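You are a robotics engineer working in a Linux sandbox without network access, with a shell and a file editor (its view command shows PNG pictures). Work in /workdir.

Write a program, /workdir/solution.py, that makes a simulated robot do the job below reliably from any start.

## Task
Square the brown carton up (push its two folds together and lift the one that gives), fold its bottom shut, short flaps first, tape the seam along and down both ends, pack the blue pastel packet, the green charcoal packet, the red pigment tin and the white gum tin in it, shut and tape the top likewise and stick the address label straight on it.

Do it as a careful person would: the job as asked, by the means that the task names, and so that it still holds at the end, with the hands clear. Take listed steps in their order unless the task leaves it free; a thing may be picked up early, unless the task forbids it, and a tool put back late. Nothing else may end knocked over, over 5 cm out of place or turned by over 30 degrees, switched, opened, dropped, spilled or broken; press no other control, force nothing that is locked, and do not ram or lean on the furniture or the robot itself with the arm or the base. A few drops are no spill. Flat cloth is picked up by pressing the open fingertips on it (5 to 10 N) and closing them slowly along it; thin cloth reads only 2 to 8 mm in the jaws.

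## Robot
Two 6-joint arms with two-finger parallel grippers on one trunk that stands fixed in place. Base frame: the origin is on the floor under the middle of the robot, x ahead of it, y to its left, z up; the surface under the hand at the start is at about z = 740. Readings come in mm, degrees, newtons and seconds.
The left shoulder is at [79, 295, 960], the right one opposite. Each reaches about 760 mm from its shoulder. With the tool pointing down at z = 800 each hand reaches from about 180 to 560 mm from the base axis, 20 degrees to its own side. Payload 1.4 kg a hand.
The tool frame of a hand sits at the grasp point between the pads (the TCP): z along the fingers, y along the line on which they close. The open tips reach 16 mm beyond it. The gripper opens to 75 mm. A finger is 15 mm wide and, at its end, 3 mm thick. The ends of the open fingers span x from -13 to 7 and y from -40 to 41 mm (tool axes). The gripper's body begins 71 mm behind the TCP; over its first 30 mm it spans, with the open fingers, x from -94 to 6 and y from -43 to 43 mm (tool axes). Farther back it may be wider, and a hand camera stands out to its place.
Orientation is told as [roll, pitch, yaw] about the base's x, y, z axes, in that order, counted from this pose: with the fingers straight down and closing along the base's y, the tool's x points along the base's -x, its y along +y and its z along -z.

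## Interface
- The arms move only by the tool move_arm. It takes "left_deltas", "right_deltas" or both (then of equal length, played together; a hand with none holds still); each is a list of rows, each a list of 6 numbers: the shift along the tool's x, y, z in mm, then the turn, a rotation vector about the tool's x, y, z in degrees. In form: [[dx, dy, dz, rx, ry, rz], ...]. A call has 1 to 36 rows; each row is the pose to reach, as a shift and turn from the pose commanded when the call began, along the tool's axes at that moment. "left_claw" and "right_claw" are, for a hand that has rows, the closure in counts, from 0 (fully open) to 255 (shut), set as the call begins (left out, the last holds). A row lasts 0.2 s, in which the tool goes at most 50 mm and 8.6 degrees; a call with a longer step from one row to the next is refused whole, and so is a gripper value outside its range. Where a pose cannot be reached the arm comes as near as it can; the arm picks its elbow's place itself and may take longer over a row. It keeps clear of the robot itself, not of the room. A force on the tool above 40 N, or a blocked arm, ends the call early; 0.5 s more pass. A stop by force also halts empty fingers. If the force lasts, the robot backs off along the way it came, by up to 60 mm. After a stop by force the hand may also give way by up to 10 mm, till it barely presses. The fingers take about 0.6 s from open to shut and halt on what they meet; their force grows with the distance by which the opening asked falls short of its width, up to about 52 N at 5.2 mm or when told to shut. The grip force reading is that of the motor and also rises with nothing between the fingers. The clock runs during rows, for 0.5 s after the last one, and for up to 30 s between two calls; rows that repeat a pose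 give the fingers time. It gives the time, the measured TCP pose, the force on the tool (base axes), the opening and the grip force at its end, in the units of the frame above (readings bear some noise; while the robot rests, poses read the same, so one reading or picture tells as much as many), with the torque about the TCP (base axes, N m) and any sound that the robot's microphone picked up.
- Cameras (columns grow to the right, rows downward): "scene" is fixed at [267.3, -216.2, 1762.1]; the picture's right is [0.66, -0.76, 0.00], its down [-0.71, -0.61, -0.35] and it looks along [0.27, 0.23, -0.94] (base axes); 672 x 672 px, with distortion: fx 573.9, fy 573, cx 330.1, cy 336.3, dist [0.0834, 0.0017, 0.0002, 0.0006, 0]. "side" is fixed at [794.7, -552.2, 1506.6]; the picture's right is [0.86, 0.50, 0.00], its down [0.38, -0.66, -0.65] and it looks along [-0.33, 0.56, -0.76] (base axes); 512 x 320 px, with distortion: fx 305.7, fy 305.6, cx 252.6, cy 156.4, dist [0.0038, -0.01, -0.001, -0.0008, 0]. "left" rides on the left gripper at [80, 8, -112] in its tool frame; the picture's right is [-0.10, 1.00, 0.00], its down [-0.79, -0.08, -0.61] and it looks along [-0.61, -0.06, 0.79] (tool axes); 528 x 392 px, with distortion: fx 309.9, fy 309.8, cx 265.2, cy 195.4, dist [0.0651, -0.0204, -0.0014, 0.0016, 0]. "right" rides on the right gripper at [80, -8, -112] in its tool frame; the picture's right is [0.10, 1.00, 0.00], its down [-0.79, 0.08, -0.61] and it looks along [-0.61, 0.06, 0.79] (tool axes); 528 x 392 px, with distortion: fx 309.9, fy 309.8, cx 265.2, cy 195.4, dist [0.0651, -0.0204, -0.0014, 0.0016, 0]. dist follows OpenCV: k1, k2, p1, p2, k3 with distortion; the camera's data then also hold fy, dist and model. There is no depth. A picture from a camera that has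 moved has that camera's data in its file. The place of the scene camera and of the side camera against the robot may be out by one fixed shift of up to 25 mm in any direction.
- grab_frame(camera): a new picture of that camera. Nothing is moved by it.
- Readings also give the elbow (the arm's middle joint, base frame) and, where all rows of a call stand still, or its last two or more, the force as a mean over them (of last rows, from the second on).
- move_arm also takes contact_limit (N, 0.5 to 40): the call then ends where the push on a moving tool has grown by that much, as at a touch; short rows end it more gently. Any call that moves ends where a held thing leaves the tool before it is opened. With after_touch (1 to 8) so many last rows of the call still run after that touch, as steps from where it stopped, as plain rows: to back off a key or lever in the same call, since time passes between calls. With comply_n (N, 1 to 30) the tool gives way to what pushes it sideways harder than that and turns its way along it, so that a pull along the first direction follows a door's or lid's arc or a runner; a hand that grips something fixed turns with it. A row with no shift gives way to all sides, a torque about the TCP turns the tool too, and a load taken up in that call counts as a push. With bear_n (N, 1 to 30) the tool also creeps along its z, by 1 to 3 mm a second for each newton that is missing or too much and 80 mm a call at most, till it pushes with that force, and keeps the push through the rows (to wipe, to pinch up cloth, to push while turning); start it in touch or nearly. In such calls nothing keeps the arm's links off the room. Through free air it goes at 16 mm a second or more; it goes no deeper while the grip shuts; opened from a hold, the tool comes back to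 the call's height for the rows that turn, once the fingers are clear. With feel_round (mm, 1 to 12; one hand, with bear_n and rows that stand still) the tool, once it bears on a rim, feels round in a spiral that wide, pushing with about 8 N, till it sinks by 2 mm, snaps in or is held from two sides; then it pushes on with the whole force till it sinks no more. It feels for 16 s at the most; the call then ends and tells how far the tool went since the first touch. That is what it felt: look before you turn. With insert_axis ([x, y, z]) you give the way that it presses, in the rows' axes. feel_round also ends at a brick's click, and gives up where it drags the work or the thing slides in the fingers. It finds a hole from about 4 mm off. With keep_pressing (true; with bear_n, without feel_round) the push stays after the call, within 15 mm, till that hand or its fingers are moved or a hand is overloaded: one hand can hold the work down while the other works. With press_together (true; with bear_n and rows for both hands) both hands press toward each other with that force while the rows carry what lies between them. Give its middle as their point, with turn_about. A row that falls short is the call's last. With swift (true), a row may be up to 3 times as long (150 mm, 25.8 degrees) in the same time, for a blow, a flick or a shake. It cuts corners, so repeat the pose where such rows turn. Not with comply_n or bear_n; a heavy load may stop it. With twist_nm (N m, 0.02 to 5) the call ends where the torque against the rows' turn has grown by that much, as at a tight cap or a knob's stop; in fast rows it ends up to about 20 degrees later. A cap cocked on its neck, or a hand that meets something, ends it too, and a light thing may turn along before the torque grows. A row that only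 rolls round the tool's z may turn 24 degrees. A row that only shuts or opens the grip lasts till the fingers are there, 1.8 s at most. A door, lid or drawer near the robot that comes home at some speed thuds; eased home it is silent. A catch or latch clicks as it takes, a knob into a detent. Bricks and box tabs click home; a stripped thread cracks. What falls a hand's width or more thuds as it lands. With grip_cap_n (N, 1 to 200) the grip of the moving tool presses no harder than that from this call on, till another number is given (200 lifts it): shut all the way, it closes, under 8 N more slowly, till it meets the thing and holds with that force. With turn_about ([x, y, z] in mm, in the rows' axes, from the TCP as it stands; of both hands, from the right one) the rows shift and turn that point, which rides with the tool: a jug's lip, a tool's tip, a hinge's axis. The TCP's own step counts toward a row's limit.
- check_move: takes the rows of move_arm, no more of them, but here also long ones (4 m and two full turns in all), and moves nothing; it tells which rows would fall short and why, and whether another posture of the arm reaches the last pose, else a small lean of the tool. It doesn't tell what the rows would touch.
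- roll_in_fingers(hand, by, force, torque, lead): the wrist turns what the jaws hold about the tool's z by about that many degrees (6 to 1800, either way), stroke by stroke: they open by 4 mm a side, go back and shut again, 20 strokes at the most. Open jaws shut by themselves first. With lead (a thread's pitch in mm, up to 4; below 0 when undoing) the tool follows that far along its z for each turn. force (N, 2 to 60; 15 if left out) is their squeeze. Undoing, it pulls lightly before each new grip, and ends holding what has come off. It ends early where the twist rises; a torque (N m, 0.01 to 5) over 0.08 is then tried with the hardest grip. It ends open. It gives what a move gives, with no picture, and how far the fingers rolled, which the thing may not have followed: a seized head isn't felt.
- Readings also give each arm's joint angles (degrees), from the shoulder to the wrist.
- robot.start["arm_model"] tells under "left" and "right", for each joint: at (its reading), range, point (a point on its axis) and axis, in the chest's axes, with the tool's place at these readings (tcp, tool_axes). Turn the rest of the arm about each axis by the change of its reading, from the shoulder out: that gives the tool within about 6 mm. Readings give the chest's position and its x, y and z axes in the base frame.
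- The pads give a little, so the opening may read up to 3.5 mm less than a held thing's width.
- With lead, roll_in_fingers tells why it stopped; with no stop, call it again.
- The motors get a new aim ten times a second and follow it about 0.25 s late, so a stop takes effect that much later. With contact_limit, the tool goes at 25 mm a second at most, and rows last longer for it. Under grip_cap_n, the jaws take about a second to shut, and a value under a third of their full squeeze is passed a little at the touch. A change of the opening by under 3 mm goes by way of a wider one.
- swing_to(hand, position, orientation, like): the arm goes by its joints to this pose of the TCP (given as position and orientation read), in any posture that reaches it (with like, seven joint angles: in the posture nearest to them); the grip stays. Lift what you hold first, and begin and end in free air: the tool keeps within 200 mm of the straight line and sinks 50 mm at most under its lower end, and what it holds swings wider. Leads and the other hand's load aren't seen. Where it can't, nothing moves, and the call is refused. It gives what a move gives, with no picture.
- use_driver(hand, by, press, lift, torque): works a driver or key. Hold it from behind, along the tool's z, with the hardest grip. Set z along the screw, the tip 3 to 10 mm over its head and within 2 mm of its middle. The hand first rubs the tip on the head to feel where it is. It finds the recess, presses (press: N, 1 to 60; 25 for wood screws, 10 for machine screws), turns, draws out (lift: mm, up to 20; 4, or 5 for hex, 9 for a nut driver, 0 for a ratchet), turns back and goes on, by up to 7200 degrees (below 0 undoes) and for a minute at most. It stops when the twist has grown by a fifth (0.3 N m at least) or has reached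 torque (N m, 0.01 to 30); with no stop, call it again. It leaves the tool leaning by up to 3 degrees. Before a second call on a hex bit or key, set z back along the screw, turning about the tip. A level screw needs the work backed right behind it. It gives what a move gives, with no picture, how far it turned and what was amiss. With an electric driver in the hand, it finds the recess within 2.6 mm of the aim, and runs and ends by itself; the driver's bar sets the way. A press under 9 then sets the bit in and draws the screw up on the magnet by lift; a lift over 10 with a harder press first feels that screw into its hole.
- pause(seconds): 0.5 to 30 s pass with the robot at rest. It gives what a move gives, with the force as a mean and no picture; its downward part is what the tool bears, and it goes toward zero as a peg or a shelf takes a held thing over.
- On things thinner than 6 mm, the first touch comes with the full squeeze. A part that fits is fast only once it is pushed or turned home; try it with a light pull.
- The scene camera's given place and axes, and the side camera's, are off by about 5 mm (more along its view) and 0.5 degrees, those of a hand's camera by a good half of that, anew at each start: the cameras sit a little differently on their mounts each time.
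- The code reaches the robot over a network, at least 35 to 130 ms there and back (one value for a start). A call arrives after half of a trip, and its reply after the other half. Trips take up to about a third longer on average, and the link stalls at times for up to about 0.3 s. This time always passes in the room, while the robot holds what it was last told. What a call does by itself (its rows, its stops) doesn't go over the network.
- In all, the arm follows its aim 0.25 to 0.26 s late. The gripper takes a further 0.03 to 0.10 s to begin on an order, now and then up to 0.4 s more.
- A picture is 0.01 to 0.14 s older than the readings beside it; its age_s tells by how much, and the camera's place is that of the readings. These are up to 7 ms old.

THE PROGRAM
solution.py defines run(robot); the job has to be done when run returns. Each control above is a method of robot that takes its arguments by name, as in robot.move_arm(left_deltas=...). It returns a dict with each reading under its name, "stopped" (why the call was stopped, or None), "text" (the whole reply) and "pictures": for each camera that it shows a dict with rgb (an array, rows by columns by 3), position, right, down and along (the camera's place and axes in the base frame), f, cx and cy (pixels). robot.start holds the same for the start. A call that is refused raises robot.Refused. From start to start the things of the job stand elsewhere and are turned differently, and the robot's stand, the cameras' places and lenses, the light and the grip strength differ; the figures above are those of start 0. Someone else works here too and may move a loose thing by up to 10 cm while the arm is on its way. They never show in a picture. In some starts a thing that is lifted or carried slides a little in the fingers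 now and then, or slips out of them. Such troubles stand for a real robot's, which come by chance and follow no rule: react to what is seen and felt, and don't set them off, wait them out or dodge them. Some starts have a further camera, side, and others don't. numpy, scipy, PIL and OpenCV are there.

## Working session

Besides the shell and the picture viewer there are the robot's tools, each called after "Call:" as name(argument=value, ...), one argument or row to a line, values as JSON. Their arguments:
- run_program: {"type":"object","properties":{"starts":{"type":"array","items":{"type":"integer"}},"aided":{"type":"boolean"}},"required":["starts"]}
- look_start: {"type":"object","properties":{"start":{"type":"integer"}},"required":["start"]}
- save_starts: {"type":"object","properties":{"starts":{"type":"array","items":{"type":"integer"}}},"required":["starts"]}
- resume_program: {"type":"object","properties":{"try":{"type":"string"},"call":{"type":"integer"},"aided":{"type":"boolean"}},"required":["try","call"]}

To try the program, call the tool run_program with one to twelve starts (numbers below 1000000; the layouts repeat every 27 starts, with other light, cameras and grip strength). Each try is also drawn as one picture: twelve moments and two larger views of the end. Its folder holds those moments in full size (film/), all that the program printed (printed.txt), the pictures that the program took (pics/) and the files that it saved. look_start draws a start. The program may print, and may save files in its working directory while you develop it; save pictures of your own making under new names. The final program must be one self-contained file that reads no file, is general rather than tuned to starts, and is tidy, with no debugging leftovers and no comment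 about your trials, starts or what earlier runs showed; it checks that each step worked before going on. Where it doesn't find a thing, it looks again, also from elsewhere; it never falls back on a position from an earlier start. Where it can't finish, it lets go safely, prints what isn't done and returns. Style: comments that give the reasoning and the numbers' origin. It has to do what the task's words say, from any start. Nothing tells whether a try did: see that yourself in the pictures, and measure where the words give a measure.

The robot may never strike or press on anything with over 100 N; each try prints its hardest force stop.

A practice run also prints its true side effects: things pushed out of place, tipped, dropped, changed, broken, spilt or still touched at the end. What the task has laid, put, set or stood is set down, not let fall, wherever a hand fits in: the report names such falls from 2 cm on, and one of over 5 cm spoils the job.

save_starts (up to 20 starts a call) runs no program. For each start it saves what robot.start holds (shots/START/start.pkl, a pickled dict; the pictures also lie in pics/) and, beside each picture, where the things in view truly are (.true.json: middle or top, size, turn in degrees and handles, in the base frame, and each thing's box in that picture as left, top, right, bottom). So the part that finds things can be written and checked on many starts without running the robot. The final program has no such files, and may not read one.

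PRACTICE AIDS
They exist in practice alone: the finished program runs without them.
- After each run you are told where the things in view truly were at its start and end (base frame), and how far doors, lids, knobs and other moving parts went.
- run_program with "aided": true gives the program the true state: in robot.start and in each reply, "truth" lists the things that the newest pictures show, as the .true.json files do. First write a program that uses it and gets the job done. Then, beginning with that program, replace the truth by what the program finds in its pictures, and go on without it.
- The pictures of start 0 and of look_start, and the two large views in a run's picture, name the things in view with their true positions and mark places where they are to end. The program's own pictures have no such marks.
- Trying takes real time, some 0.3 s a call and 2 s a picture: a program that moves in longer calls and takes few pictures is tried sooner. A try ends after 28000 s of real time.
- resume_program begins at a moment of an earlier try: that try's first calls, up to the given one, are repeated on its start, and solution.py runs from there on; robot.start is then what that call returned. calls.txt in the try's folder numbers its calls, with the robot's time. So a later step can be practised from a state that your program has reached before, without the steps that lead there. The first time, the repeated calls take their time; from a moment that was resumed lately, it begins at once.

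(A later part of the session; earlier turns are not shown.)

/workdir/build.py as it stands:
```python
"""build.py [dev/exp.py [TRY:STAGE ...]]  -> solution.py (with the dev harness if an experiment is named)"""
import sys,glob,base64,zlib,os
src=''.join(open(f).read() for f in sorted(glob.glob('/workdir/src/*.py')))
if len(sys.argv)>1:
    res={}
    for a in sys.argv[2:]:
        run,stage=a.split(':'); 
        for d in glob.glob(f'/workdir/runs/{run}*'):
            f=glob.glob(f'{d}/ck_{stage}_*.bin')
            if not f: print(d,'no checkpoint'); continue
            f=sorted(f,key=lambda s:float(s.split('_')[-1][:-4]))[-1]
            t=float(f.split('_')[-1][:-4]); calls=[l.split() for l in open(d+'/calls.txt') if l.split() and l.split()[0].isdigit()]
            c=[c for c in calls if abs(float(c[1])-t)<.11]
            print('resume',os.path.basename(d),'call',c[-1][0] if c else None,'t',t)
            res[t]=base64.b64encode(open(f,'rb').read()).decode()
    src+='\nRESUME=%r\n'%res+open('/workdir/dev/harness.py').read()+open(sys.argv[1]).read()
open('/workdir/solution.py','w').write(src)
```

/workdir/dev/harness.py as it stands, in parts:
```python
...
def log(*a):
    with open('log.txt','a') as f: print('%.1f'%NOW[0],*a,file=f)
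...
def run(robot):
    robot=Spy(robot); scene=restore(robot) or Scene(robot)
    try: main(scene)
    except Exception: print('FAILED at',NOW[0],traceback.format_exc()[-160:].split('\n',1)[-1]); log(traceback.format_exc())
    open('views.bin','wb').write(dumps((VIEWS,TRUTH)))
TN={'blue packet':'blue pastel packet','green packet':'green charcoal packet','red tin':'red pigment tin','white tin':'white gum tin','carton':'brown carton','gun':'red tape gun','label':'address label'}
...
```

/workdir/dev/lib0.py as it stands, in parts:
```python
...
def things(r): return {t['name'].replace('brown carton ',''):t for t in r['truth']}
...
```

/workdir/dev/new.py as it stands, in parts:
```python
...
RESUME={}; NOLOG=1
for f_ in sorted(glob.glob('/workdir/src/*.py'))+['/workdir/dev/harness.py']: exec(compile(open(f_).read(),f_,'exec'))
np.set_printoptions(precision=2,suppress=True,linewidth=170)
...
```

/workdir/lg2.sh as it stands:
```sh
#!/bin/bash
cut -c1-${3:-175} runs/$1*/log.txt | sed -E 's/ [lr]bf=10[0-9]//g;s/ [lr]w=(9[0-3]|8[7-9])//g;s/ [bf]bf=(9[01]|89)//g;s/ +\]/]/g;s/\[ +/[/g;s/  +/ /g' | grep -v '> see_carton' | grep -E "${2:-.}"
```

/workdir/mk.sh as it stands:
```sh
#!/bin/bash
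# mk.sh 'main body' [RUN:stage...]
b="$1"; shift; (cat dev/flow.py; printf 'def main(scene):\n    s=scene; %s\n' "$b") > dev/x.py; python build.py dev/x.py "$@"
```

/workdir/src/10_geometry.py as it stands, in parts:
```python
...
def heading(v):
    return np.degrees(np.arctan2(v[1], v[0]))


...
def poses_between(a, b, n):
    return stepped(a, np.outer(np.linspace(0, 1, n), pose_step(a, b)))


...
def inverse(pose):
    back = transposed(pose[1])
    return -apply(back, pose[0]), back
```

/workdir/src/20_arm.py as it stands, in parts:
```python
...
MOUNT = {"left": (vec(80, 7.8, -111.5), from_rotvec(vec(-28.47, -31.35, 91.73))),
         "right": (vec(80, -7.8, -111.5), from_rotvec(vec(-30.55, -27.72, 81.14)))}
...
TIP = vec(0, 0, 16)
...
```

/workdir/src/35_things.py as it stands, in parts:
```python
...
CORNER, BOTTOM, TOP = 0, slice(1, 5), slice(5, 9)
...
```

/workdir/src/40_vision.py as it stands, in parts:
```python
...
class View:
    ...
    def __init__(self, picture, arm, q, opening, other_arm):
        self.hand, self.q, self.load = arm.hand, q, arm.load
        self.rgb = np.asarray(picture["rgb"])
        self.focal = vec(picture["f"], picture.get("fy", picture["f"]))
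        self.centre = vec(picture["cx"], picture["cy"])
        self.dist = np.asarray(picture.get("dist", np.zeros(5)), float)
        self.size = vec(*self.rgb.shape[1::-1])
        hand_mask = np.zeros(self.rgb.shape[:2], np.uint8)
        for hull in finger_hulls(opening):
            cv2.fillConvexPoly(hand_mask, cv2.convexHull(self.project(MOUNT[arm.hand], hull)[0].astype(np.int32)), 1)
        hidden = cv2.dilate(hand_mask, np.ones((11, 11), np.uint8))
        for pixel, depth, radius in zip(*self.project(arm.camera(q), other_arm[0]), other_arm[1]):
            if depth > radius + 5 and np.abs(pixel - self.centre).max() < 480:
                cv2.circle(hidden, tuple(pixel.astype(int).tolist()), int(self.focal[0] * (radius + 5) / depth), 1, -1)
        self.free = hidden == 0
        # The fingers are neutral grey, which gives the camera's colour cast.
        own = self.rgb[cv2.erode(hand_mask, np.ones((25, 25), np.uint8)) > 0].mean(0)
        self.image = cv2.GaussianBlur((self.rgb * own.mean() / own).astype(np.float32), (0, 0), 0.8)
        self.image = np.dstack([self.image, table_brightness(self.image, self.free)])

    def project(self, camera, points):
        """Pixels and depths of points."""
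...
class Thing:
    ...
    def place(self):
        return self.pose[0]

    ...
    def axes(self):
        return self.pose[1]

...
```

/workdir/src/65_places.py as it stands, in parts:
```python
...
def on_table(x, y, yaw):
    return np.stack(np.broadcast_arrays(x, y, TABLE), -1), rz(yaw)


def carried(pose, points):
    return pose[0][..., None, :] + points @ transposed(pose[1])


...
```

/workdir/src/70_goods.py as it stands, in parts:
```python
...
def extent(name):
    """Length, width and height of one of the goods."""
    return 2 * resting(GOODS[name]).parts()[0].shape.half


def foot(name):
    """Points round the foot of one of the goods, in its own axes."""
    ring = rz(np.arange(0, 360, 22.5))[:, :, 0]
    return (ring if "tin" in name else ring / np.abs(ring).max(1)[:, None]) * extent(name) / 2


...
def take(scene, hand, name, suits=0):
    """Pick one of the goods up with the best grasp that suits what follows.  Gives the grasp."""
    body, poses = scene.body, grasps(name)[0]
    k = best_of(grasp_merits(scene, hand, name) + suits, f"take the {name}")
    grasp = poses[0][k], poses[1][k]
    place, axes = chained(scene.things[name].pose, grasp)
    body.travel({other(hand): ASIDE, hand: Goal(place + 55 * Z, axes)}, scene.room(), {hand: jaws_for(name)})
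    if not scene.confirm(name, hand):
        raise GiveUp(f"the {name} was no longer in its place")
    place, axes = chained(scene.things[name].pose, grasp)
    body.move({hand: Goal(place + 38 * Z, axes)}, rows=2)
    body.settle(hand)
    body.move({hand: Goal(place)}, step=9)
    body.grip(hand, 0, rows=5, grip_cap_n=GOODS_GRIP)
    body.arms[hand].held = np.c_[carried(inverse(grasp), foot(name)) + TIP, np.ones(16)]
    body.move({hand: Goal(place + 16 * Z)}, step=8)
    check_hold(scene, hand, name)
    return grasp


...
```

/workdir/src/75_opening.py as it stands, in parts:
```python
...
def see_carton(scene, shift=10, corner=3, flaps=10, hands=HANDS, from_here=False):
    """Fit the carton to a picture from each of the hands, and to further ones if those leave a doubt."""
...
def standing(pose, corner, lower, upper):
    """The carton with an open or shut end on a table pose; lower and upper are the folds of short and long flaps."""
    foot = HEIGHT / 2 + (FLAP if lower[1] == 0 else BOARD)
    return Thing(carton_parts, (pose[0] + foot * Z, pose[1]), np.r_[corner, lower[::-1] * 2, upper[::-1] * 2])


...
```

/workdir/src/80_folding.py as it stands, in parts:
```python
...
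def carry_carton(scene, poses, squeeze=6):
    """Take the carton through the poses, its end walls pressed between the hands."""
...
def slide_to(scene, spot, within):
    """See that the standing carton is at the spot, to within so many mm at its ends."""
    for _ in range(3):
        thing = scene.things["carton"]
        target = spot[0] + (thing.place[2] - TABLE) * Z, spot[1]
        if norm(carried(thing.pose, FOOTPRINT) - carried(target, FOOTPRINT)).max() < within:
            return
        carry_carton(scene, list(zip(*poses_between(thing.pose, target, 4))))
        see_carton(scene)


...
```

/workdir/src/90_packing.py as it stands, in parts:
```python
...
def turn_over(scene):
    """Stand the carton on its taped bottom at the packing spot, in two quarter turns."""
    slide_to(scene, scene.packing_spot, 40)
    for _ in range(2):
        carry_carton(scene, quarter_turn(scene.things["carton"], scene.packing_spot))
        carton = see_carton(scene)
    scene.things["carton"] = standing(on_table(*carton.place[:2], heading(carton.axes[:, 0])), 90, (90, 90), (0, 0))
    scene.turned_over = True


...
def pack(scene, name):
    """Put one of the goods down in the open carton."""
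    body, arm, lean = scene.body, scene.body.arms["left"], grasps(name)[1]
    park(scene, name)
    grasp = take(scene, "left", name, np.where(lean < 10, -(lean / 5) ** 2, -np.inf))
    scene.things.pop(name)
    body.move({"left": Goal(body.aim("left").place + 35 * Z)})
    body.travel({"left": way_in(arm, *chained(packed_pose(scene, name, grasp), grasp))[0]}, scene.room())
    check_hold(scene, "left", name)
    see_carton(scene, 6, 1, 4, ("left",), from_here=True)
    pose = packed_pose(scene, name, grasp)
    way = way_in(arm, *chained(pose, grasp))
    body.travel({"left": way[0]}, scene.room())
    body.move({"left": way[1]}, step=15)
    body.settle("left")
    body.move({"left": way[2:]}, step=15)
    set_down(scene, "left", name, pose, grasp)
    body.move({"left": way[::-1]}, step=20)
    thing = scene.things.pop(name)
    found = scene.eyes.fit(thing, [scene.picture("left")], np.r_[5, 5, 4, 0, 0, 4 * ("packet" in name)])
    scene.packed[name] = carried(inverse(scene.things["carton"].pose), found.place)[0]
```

View /workdir/v/a.png

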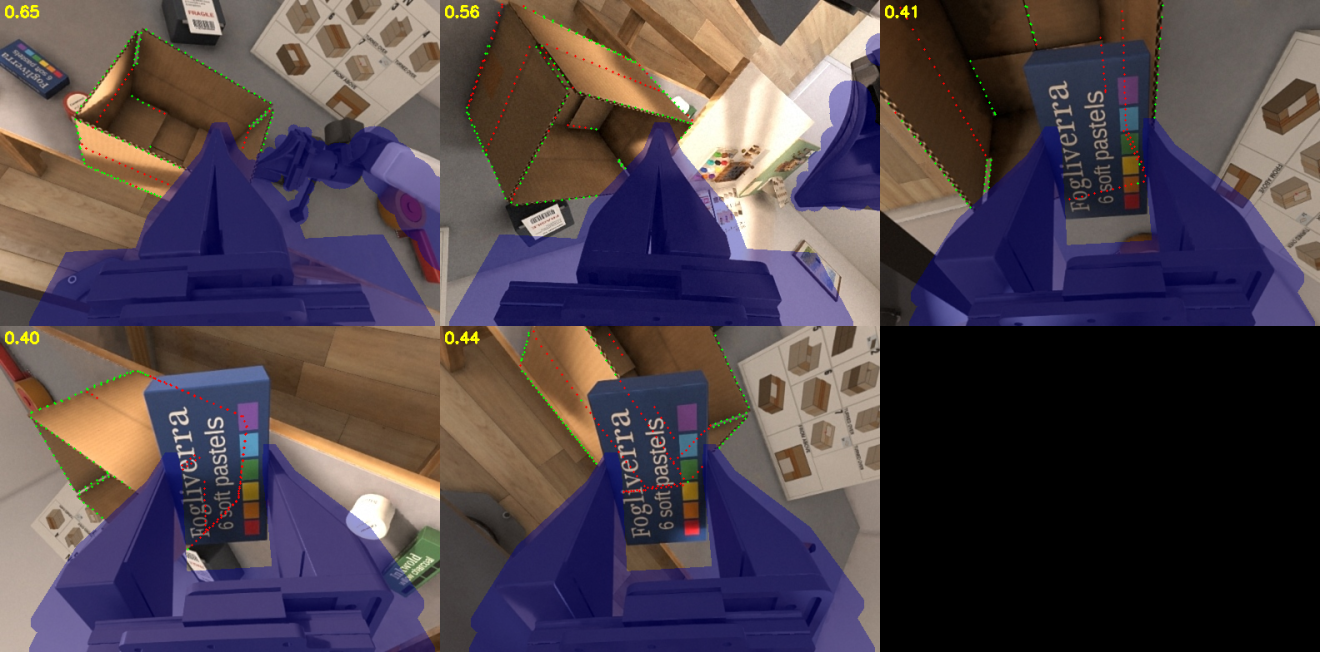

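```bash
cd /workdir && python - <<'E'
p='/workdir/src/40_vision.py'; s=open(p).read()
s=s.replace('''        hidden = cv2.dilate(hand_mask, np.ones((11, 11), np.uint8))
''','''        hidden = cv2.dilate(hand_mask, np.ones((11, 11), np.uint8))
        if len(arm.held):
            outline = cv2.convexHull(self.project(MOUNT[arm.hand], arm.held[:, :3])[0].astype(np.int32))
            cv2.polylines(cv2.fillConvexPoly(hidden, outline, 1), [outline], True, 1, 24)
''')
open(p,'w').write(s)
p='/workdir/src/70_goods.py'; s=open(p).read()
s=s.replace('''    body.arms[hand].held = np.c_[carried(inverse(grasp), foot(name)) + TIP, np.ones(16)]
''','''    outline = np.vstack([foot(name), foot(name) + extent(name)[2] * Z])
    body.arms[hand].held = np.c_[carried(inverse(grasp), outline) + TIP, np.ones(len(outline))]
''')
open(p,'w').write(s)
p='/workdir/src/90_packing.py'; s=open(p).read()
s=s.replace("carton = see_carton(scene)","carton = see_carton(scene, 10, 0, 0)").replace('see_carton(scene, 6, 1, 4, ("left",), from_here=True)','see_carton(scene, 4, 0, 3, ("left",), from_here=True)')
s=s.replace('''    scene.things["carton"] = standing(on_table(*carton.place[:2], heading(carton.axes[:, 0])), 90, (90, 90), (0, 0))
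''','''    spot = on_table(*carton.place[:2], heading(carton.axes[:, 0]))
    scene.things["carton"] = standing(spot, 180 - carton.shape[CORNER], (90, 90), (0, 0))
''')
open(p,'w').write(s)
p='/workdir/src/80_folding.py'; s=open(p).read()
s=s.replace('''        carry_carton(scene, list(zip(*poses_between(thing.pose, target, 4))))
        see_carton(scene)
''','''        carry_carton(scene, list(zip(*poses_between(thing.pose, target, 4))))
        see_carton(scene, flaps=0)
''')
open(p,'w').write(s)
p='/workdir/dev/harness.py'; s=open(p).read()
s=s.replace("log(traceback.format_exc())","log(' < '.join('%s:%d'%(f.name,f.lineno) for f in traceback.extract_tb(sys.exc_info()[2])[::-1] if f.name!='g'))").replace("traceback.format_exc()[-160:].split('\\n',1)[-1]","traceback.format_exc().strip().split('\\n')[-1]")
open(p,'w').write(s)
E
./mk.sh "s.things['carton'].shape[0]=89; stages(s,*FIRST,*SECOND)" 049:over
```

```text
resume 049_start5 call 420 t 632.5
```

Call:
resume_program(
  try="049_start5",
  call=420,
  aided=true,
)

```text
start 5: the program ran to its end; ended at 658 s after 23 calls; force stops 0; side effects: order pastels is still touched; picture: runs/050_start5/film.png
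truly, at the start (base frame, mm): brown carton middle [515.0, -101.0, 742.0], turned -89.0 degrees; blue pastel packet middle [484.0, 115.0, 752.0], turned 65.0 degrees; brown carton inside top [470.0, -102.0, 828.0], turned -89.0 degrees; green charcoal packet middle [400.0, 133.0, 751.0], turned 95.0 degrees; red pigment tin middle [655.0, 101.0, 761.0], turned -96.0 degrees; white gum tin middle [640.0, 170.0, 758.0], turned -20.0 degrees; address label middle [763.0, 154.0, 815.0], turned -55.0 degrees; brown carton left bottom flap middle [425.0, -67.0, 749.0], turned to 0.0 degrees (shut 90.0, open 0.0); brown carton front bottom flap middle [421.0, -102.0, 742.0], turned to 0.0 degrees (shut 90.0, open 0.0); brown carton back bottom flap middle [423.0, -272.0, 752.0], turned to 0.0 degrees (shut 90.0, open 0.0); brown carton left wall middle [515.0, -66.0, 749.0], turned to 2.0 degrees (shut 90.0, open 0.0); brown carton right bottom flap middle [427.0, -307.0, 745.0], turned to -0.0 degrees (shut 90.0, open 0.0); brown carton back wall middle [517.0, -271.0, 752.0], turned to 178.0 degrees (shut 90.0, open 0.0); brown carton right wall middle [517.0, -306.0, 745.0], turned to 2.0 degrees (shut 90.0, open 0.0); brown carton left top flap middle [604.0, -65.0, 749.0], turned to 0.0 degrees (shut 90.0, open 0.0); brown carton front top flap middle [609.0, -100.0, 742.0], turned to 0.0 degrees (shut 90.0, open 0.0)
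truly, at the end (base frame, mm): brown carton middle [496.0, 102.0, 915.0], turned -77.0 degrees; blue pastel packet middle [299.0, 89.0, 1051.0], turned -105.0 degrees; brown carton inside top [540.0, 113.0, 829.0], turned -77.0 degrees; green charcoal packet middle [452.0, 473.0, 751.0], turned -179.0 degrees; red pigment tin middle [444.0, 265.0, 761.0], turned -23.0 degrees; white gum tin middle [405.0, 405.0, 758.0], turned -19.0 degrees; address label middle [763.0, 154.0, 815.0], turned -55.0 degrees; brown carton front top flap middle [405.0, 81.0, 915.0], turned to 0.8 degrees (shut 90.0, open 0.0); brown carton left top flap middle [381.0, 200.0, 828.0], turned to -0.5 degrees (shut 90.0, open 0.0); brown carton right top flap middle [436.0, -36.0, 829.0], turned to 1.5 degrees (shut 90.0, open 0.0); brown carton left wall middle [468.0, 220.0, 828.0], turned to 89.4 degrees (shut 90.0, open 0.0); brown carton front bottom flap middle [571.0, 120.0, 881.0], turned to 52.2 degrees (shut 90.0, open 0.0); brown carton left bottom flap middle [517.0, 188.0, 829.0], turned to 99.4 degrees (shut 90.0, open 0.0); brown carton back top flap middle [405.0, 80.0, 743.0], turned to 1.2 degrees (shut 90.0, open 0.0); brown carton right wall middle [524.0, -17.0, 828.0], turned to 89.4 degrees (shut 90.0, open 0.0); brown carton right bottom flap middle [554.0, 34.0, 828.0], turned to 98.6 degrees (shut 90.0, open 0.0)
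truly, parts that move: brown carton left bottom flap turns from 90 (shut) to 0 (open) degrees: 0 at the start, 0 to 101.3 on the way, 99.4 at the end; brown carton front bottom flap turns from 90 (shut) to 0 (open) degrees: 0 at the start, 0 to 52.5 on the way, 52.2 at the end; brown carton back bottom flap turns from 90 (shut) to 0 (open) degrees: 0 at the start, 0 to 53.6 on the way, 51.9 at the end; brown carton left wall turns from 90 (shut) to 0 (open) degrees: 2 at the start, 2 to 92.2 on the way, 89.4 at the end; brown carton right bottom flap turns from 90 (shut) to 0 (open) degrees: -0 at the start, -0 to 100.5 on the way, 98.6 at the end; brown carton back wall turns from 90 (shut) to 0 (open) degrees: 178 at the start, 87.8 to 178 on the way, 90.6 at the end; brown carton right wall turns from 90 (shut) to 0 (open) degrees: 2 at the start, 2 to 92.2 on the way, 89.4 at the end; brown carton left top flap turns from 90 (shut) to 0 (open) degrees: 0 at the start, -0.5 to 0.9 on the way, -0.5 at the end
FAILED at 657.7 <run_path>.GiveUp: the carton was not seen as expected
```

```bash
cd /workdir && ./lg2.sh 050 | awk '/> pack/{n++} /packed/{n=0} n<2||!/ L [0-9]/' | sed -E 's/ up -?[01],100,-?[01]//;s/ [lr]bf=9[0-9]//g;s/90\. 90\. 90\. 90\.//' | cut -c1-150
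```

```text
632.5 > pack blue packet
636.5 fit 1 share 0.93 [492.5 371.4 740.] 75.9 moved [2.5 1.4 0.] 
637.6 L 485,364,779 e -8,-7,-4 F 0,3,-4 | c 496,102,828 hd -77 up 0,0,-100 bbf=52 fbf=52
641.3 L 493,371,745 e 0,0,0 F 0,2,-5 | c 496,102,828 hd -77 up 0,0,-100 bbf=52 fbf=52
645.3 L 492,372,758 e -1,0,-3 F -1,0,6 | c 496,102,828 hd -77 up 0,0,-100 bbf=52 fbf=52
646.5 L 496,372,796 e 4,0,0 F -1,0,5 | c 496,102,828 hd -77 up 0,0,-100 bbf=52 fbf=52
650.1 fit 1 share 0.00 [457. 88.9 794.] -90.4 moved [0. 0. 0.] [89.  0. 0. 0. 0.]
654.2 fit 2 share 0.00 [457. 88.9 794.] -90.4 moved [0. 0. 0.] [89.  0. 0. 0. 0.]
657.7 fit 3 share 0.00 [457. 88.9 794.] -90.4 moved [0. 0. 0.] [89.  0. 0. 0. 0.]
657.7 ! see_carton the carton was not seen as expected
657.7 ! pack the carton was not seen as expected
657.7 see_carton:1626 < pack:2144 < s_pack:2296 < stages:2254 < main:2301 < run:2204
```

```bash
cd /workdir && ./mk.sh "s.body.wait(0.6); s.things['carton'].shape[5:]=90; stages(s,*FIRST,*SECOND)" 047:taped
```

```text
resume 047_start5 call 370 t 545.5
```

Call:
resume_program(
  try="047_start5",
  call=369,
  aided=true,
)

```text
start 5: the program ran to its end; ended at 646 s after 58 calls; force stops 0; side effects: none; picture: runs/051_start5/film.png
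truly, at the start (base frame, mm): brown carton middle [515.0, -101.0, 742.0], turned -89.0 degrees; blue pastel packet middle [484.0, 115.0, 752.0], turned 65.0 degrees; brown carton inside top [470.0, -102.0, 828.0], turned -89.0 degrees; green charcoal packet middle [400.0, 133.0, 751.0], turned 95.0 degrees; red pigment tin middle [655.0, 101.0, 761.0], turned -96.0 degrees; white gum tin middle [640.0, 170.0, 758.0], turned -20.0 degrees; address label middle [763.0, 154.0, 815.0], turned -55.0 degrees; brown carton left bottom flap middle [425.0, -67.0, 749.0], turned to 0.0 degrees (shut 90.0, open 0.0); brown carton front bottom flap middle [421.0, -102.0, 742.0], turned to 0.0 degrees (shut 90.0, open 0.0); brown carton back bottom flap middle [423.0, -272.0, 752.0], turned to 0.0 degrees (shut 90.0, open 0.0); brown carton left wall middle [515.0, -66.0, 749.0], turned to 2.0 degrees (shut 90.0, open 0.0); brown carton right bottom flap middle [427.0, -307.0, 745.0], turned to -0.0 degrees (shut 90.0, open 0.0); brown carton back wall middle [517.0, -271.0, 752.0], turned to 178.0 degrees (shut 90.0, open 0.0); brown carton right wall middle [517.0, -306.0, 745.0], turned to 2.0 degrees (shut 90.0, open 0.0); brown carton left top flap middle [604.0, -65.0, 749.0], turned to 0.0 degrees (shut 90.0, open 0.0); brown carton front top flap middle [609.0, -100.0, 742.0], turned to 0.0 degrees (shut 90.0, open 0.0)
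truly, at the end (base frame, mm): brown carton middle [471.0, 91.0, 915.0], turned -88.0 degrees; blue pastel packet middle [479.0, 366.0, 752.0], turned 76.0 degrees; brown carton inside top [516.0, 93.0, 829.0], turned -88.0 degrees; green charcoal packet middle [452.0, 473.0, 751.0], turned -179.0 degrees; red pigment tin middle [444.0, 265.0, 761.0], turned -23.0 degrees; white gum tin middle [405.0, 405.0, 758.0], turned -19.0 degrees; address label middle [763.0, 154.0, 815.0], turned -55.0 degrees; brown carton front top flap middle [378.0, 87.0, 915.0], turned to 0.7 degrees (shut 90.0, open 0.0); brown carton left top flap middle [377.0, 211.0, 828.0], turned to 0.8 degrees (shut 90.0, open 0.0); brown carton left wall middle [466.0, 215.0, 829.0], turned to 91.4 degrees (shut 90.0, open 0.0); brown carton right top flap middle [386.0, -32.0, 829.0], turned to 0.2 degrees (shut 90.0, open 0.0); brown carton front bottom flap middle [522.0, 93.0, 872.0], turned to 90.5 degrees (shut 90.0, open 0.0); brown carton back top flap middle [377.0, 92.0, 742.0], turned to 0.4 degrees (shut 90.0, open 0.0); brown carton left bottom flap middle [508.0, 174.0, 827.0], turned to 99.1 degrees (shut 90.0, open 0.0); brown carton right wall middle [476.0, -29.0, 828.0], turned to 91.4 degrees (shut 90.0, open 0.0); brown carton right bottom flap middle [515.0, 16.0, 830.0], turned to 98.3 degrees (shut 90.0, open 0.0)
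truly, parts that move: brown carton left bottom flap turns from 90 (shut) to 0 (open) degrees: 0 at the start, 0 to 101.4 on the way, 99.1 at the end; brown carton front bottom flap turns from 90 (shut) to 0 (open) degrees: 0 at the start, 0 to 90.6 on the way, 90.5 at the end; brown carton back bottom flap turns from 90 (shut) to 0 (open) degrees: 0 at the start, 0 to 90.6 on the way, 90.5 at the end; brown carton left wall turns from 90 (shut) to 0 (open) degrees: 2 at the start, 2 to 91.4 on the way, 91.4 at the end; brown carton right bottom flap turns from 90 (shut) to 0 (open) degrees: -0 at the start, -0 to 100.6 on the way, 98.3 at the end; brown carton back wall turns from 90 (shut) to 0 (open) degrees: 178 at the start, 88.6 to 178 on the way, 88.6 at the end; brown carton right wall turns from 90 (shut) to 0 (open) degrees: 2 at the start, 2 to 91.4 on the way, 91.4 at the end; brown carton left top flap turns from 90 (shut) to 0 (open) degrees: 0 at the start, 0 to 0.9 on the way, 0.8 at the end
FAILED at 645.7 <run_path>.GiveUp: the carton was not seen as expected
```

```bash
cd /workdir && ./lg2.sh 051 | sed -n '/checkpoint over/,$p' | awk '/> pack/{n++} /packed/{n=0} n<2||!/ L [0-9]/' | sed -E 's/ up -?[01],100,-?[01]//;s/ [lr]bf=9[0-9]//g;s/90\. 90\. 90\. 90\.//' | cut -c1-150
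```

```text
(no output)
```

```bash
cd /workdir && ./lg2.sh 051 | tail -15 | cut -c1-150
```

```text
589.4 L 445,217,823 e -1,-5,-5 F -1,-5,-1 R 446,-34,828 e -1,0,0 F 1,4,1 | c 441,89,831 hd -91 up -2,0,-100 rbf=99
591.9 L 448,248,826 e 2,1,-2 F -2,2,1 R 445,-59,829 e -1,-1,0 F -3,-3,2 | c 442,89,829 hd -91 up 0,0,-100 rbf=99
598.6 fit 2 share 0.73 [454.3 92.5 828.5] -90.5 moved [-5.7 -1.3 0.] [91.3 0. 0. 0. 0. 90. 90. 90. 90.]
598.6 > carry_carton
606.3 L 442,219,829 e 0,-1,0 F 2,-7,-1 R 441,-34,831 e 2,0,2 F 4,11,-3 | c 442,90,829 hd -91 up 0,0,-100 rbf=99
611.9 L 456,222,802 e -4,1,-4 F -1,-8,-3 R 468,-31,831 e 8,3,25 F 2,7,-4 | c 471,93,829 hd -88 up 0,0,-100 lbf=99 rbf=98
614.6 L 460,248,806 e 0,1,1 F -1,1,0 R 459,-58,806 e -1,1,0 F -1,-3,0 | c 471,93,829 hd -88 up 0,0,-100 lbf=99 rbf=98
627.5 fit 2 share 0.00 [460. 93.8 792.3] -90.0 moved [0. 0. 0.] [91.3 0. 0. 0. 0. 90. 90. 90. 90.]
630.7 fit 3 share 0.00 [460. 93.8 792.3] -90.0 moved [0. 0. 0.] [91.3 0. 0. 0. 0. 90. 90. 90. 90.]
635.4 fit 4 share 0.00 [460. 93.8 792.3] -90.0 moved [0. 0. 0.] [91.3 0. 0. 0. 0. 90. 90. 90. 90.]
641.7 fit 5 share 0.31 [434.9 94.5 792.3] -87.8 moved [-25.1 0.7 0.] [91.3 0. 0. 0. 0. 90. 90. 90. 90.]
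645.7 fit 6 share 0.31 [434.9 94.5 792.3] -87.8 moved [-25.1 0.7 0.] [91.3 0. 0. 0. 0. 90. 90. 90. 90.]
645.7 ! see_carton the carton was not seen as expected
645.7 ! turn_over the carton was not seen as expected
645.7 see_carton:1626 < turn_over:2103 < s_over:2293 < stages:2254 < main:2301 < run:2204
```

```bash
cd /workdir && wc -l src/* && cat src/80_folding* src/90_packing*
```

```text
    10 src/00_head.py
    96 src/10_geometry.py
   160 src/20_arm.py
    42 src/30_shapes.py
    71 src/35_things.py
   305 src/40_vision.py
    63 src/45_finding.py
   355 src/50_motion.py
    58 src/55_choosing.py
   168 src/60_scene.py
    58 src/65_places.py
   203 src/70_goods.py
   143 src/75_opening.py
   123 src/80_folding.py
   127 src/85_gun.py
   111 src/87_taping.py
    62 src/90_packing.py
  2155 total


# ---------------------------------------------------------------- moving and folding the standing carton

def carrying_ways(scene, poses):
    """Places and orientations of the shut fingertips that go through the poses with the end walls, and their ease."""
    thing, ways, scores = scene.things["carton"], {}, []
    rooms = [Room(scene.parts("carton") + thing.build(pose, thing.shape)) for pose in poses]
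    # The axis through the fingertips passes through the carton's centre of gravity, so that it does not swing.
    volumes = [(part.shape.half.prod(), corners_of(part).mean(0)) for part in thing.parts()]
    level = (np.average([middle for _, middle in volumes], 0, [volume for volume, _ in volumes]) - thing.place) @ thing.axes
    for hand in HANDS:
        own, score = cone(-SIDE[hand] * X, 70)
        places = [pose[0] + pose[1] @ vec(SIDE[hand] * (LENGTH / 2 + BOARD + 4), *level[1:]) for pose in poses]
        worst = np.zeros(len(own))
        for place, pose, room in zip(places, poses, rooms):
            able = np.isfinite(worst)
            worst[able] = np.minimum(worst[able], ease(scene.body.arms[hand], place, pose[1] @ own[able], room, touching=True))
        k = best_of(score + worst, f"press on the carton's {hand} end")
        ways[hand] = [(place, pose[1] @ own[k]) for place, pose in zip(places, poses)]
        scores.append((score + worst)[k])
    return ways, min(scores)


def carry_carton(scene, poses, squeeze=6):
    """Take the carton through the poses, its end walls pressed between the hands."""
    body, thing = scene.body, scene.things["carton"]
    ways = carrying_ways(scene, poses)[0]

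    def at(k, gap=0, push=0):
        inward = {hand: -SIDE[hand] * poses[k][1][:, 0] for hand in HANDS}
        return {hand: Goal(ways[hand][k][0] - gap * inward[hand], ways[hand][k][1], push * inward[hand]) for hand in HANDS}

    def follow(*stages, **options):
        body.move({hand: [stage[hand] for stage in stages] for hand in HANDS}, **options)

    body.travel(at(0, 25), scene.room(), dict.fromkeys(HANDS, 0))
    body.settle(*HANDS)
    follow(at(0, 6), at(0), at(0, 0, squeeze), rows=3)
    follow(*[at(k, 0, squeeze) for k in range(1, len(poses))], step=10, rows=3)
    scene.things["carton"] = Thing(thing.build, poses[-1], thing.shape)
    follow(at(-1), at(-1, 8), at(-1, 25), rows=3)


def slide_to(scene, spot, within):
    """See that the standing carton is at the spot, to within so many mm at its ends."""
    for _ in range(3):
        thing = scene.things["carton"]
        target = spot[0] + (thing.place[2] - TABLE) * Z, spot[1]
        if norm(carried(thing.pose, FOOTPRINT) - carried(target, FOOTPRINT)).max() < within:
            return
        carry_carton(scene, list(zip(*poses_between(thing.pose, target, 4))))
        see_carton(scene, flaps=0)


def quarter_turn(thing, spot):
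    """Poses in which the carton is lifted just clear of the table, rolled away from the robot, and set down at the spot."""
    corners = carried(inverse(thing.pose), carton_corners(thing))
    rolls = np.r_[0, np.linspace(0, 90, 7), 90]
    axes = rz(rolls / 90 * wrap(heading(spot[1][:, 0]) - heading(thing.axes[:, 0]))) @ thing.axes @ about(0, -rolls)
    heights = TABLE - (axes @ corners.T)[:, 2].min(1) + np.r_[0, np.full(7, 15), 0]
    places = thing.place + np.outer(rolls / 90, spot[0] - thing.place)
    return list(zip(np.c_[places[:, :2], heights], axes))


# How a pair of flaps is creased: which flap each hand takes, and at some of its angles the fingertips' distance
# from the hinge, the hand's lean, how far it may stray from that, and the push that such board needs.
# A crease springs back by over a third, so the short flaps go right in to the wall to lie level afterward.
Creasing = namedtuple("Creasing", "flaps angles radii leans spreads pushes")
SHORT = Creasing({"left": 3, "right": 1}, *vec((0, 64, 35, 45, 1.5), (25, 64, 35, 45, 2), (50, 64, 32, 45, 2.6),
                                               (75, 63, 28, 45, 3.1), (100, 61, 25, 40, 3.7), (125, 58, 20, 30, 4.2),
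                                               (150, 58, 12, 22, 4.8), (162, 58, 8, 22, 5)).T)
LONG = Creasing({"left": 2, "right": 0}, *vec(*[(angle, 64, 45, 70, 2 + angle / 13) for angle in range(0, 91, 15)]).T)


def folded(thing, creasing, angle):
    shape = thing.shape.copy()
    shape[TOP][list(creasing.flaps.values())] = angle
    return Thing(thing.build, thing.pose, shape)


def folding_ways(scene, creasing):
    """For each hand the places, orientations and pushing directions of its fingertips on its flap."""
    thing, ways = scene.things["carton"], {}
    for hand, k in creasing.flaps.items():
        frames = [folded(thing, creasing, angle).parts()[3 * k + 2].pose for angle in creasing.angles]
        inward = thing.parts()[3 * k].pose[1][:, 1]
        places = [frame[0] + frame[1] @ vec(0, -7, radius) for frame, radius in zip(frames, creasing.radii)]
        # The fingers may lie along the flap that they bend, so it is reckoned a little further on.
        rooms = [Room([*scene.parts("carton"), *folded(thing, creasing, angle + 6).parts(), fence(thing.place, inward)])
                 for angle in creasing.angles]
        cones = [cone(cs(lean)[1] * inward - cs(lean)[0] * Z, spread) for lean, spread in zip(creasing.leans, creasing.spreads)]
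        ways[hand] = list(zip(places, steer(scene.body.arms[hand], places, rooms, cones), [frame[1][:, 1] for frame in frames]))
    return ways


def crease(scene, creasing):
    """Bend two opposite flaps at once, so that the two pushes cancel, and hold them till the creases have set."""
    body, ways = scene.body, folding_ways(scene, creasing)
    angles, pushes = creasing.angles, creasing.pushes

    def at(k, push=0, gap=0):
        return {hand: Goal(way[k][0] - gap * way[k][2], way[k][1], push * way[k][2]) for hand, way in ways.items()}

    def follow(*stages, **options):
        body.move({hand: [stage[hand] for stage in stages] for hand in HANDS}, **options)

    # A flap may lean outward, or be bent part of the way already.
    least = scene.things["carton"].shape[TOP][list(creasing.flaps.values())].min()
    first = max(0, np.searchsorted(angles, least) - 1)
    body.travel(at(first, gap=20 + 1.2 * max(0, -least)), scene.room(), dict.fromkeys(HANDS, 0))
    body.settle(*HANDS)
    follow(at(first, gap=5), rows=3)
    extra = 0
    for k in [*range(first + 1, len(angles)), -1]:
        follow(at(k, pushes[k] + extra), rows=4)
        # The stiffness of the board is not known beforehand: what the hands lag behind is made up for.
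        extra += np.clip(0.15 * np.mean([(way[k][0] - body.pose(hand)[0]) @ way[k][2] for hand, way in ways.items()]), -2, 2)
    body.wait(5)
    rest = 0.62 * angles[-1]
    back = [k for k in range(len(angles) - 1)[::-1] if angles[k] > rest - 30]
    follow(*[at(k, 0.4 * pushes[k] * (angles[k] > rest + 10), 4) for k in back], at(back[-1], gap=25), rows=3)
    scene.things["carton"] = folded(scene.things["carton"], creasing, rest)


# ---------------------------------------------------------------- packing

def turn_over(scene):
    """Stand the carton on its taped bottom at the packing spot, in two quarter turns."""
    slide_to(scene, scene.packing_spot, 40)
    for _ in range(2):
        carry_carton(scene, quarter_turn(scene.things["carton"], scene.packing_spot))
        carton = see_carton(scene, 10, 0, 0)
    spot = on_table(*carton.place[:2], heading(carton.axes[:, 0]))
    scene.things["carton"] = standing(spot, 180 - carton.shape[CORNER], (90, 90), (0, 0))
    scene.turned_over = True


# How far across the carton each of the goods goes, and on what.  The gripper is 86 mm wide and 200 mm long, so it
# only gets down near the middle; the ends have to stay empty anyway, for the short flaps to be creased.
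PACKING = {"blue packet": (33, None), "green packet": (-31, None),
           "red tin": (33, "blue packet"), "white tin": (-31, "green packet")}


def packed_pose(scene, name, grasp):
    """The pose of one of the goods in the carton, as the upright hand puts it there."""
    across, under = PACKING[name]
    place = vec(4, across, BOARD - HEIGHT / 2)
    if under:
        place[1:] = np.clip(scene.packed[under][1], across - 5, across + 5), place[2] + extent(under)[2]
    axes = DOWN @ grasp[1].T
    return chained(scene.things["carton"].pose, (place - (foot(name) @ axes.T)[:, 2].min() * Z, axes))


def way_in(arm, place, axes):
    """Goals from over the flaps down to a pose in the carton.  High up, the hand has to lean in order to reach."""
    top, way = TABLE + HEIGHT + FLAP + 55, []
    leans = turn(np.cross(place - shoulder(arm.hand), Z), np.arange(0, 36, 1.5)) @ axes
    for level in np.linspace(top, place[2] + 45, 4):
        margins = arm.joints(vec(*place[:2], level), leans)[1]
        way.append(Goal(vec(*place[:2], level), leans[np.argmax(np.minimum(margins, 3))]))
    return way


def pack(scene, name):
    """Put one of the goods down in the open carton."""
    body, arm, lean = scene.body, scene.body.arms["left"], grasps(name)[1]
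    park(scene, name)
    grasp = take(scene, "left", name, np.where(lean < 10, -(lean / 5) ** 2, -np.inf))
    scene.things.pop(name)
    body.move({"left": Goal(body.aim("left").place + 35 * Z)})
    body.travel({"left": way_in(arm, *chained(packed_pose(scene, name, grasp), grasp))[0]}, scene.room())
    check_hold(scene, "left", name)
    see_carton(scene, 4, 0, 3, ("left",), from_here=True)
    pose = packed_pose(scene, name, grasp)
    way = way_in(arm, *chained(pose, grasp))
    body.travel({"left": way[0]}, scene.room())
    body.move({"left": way[1]}, step=15)
    body.settle("left")
    body.move({"left": way[2:]}, step=15)
    set_down(scene, "left", name, pose, grasp)
    body.move({"left": way[::-1]}, step=20)
    thing = scene.things.pop(name)
    found = scene.eyes.fit(thing, [scene.picture("left")], np.r_[5, 5, 4, 0, 0, 4 * ("packet" in name)])
    scene.packed[name] = carried(inverse(scene.things["carton"].pose), found.place)[0]
```

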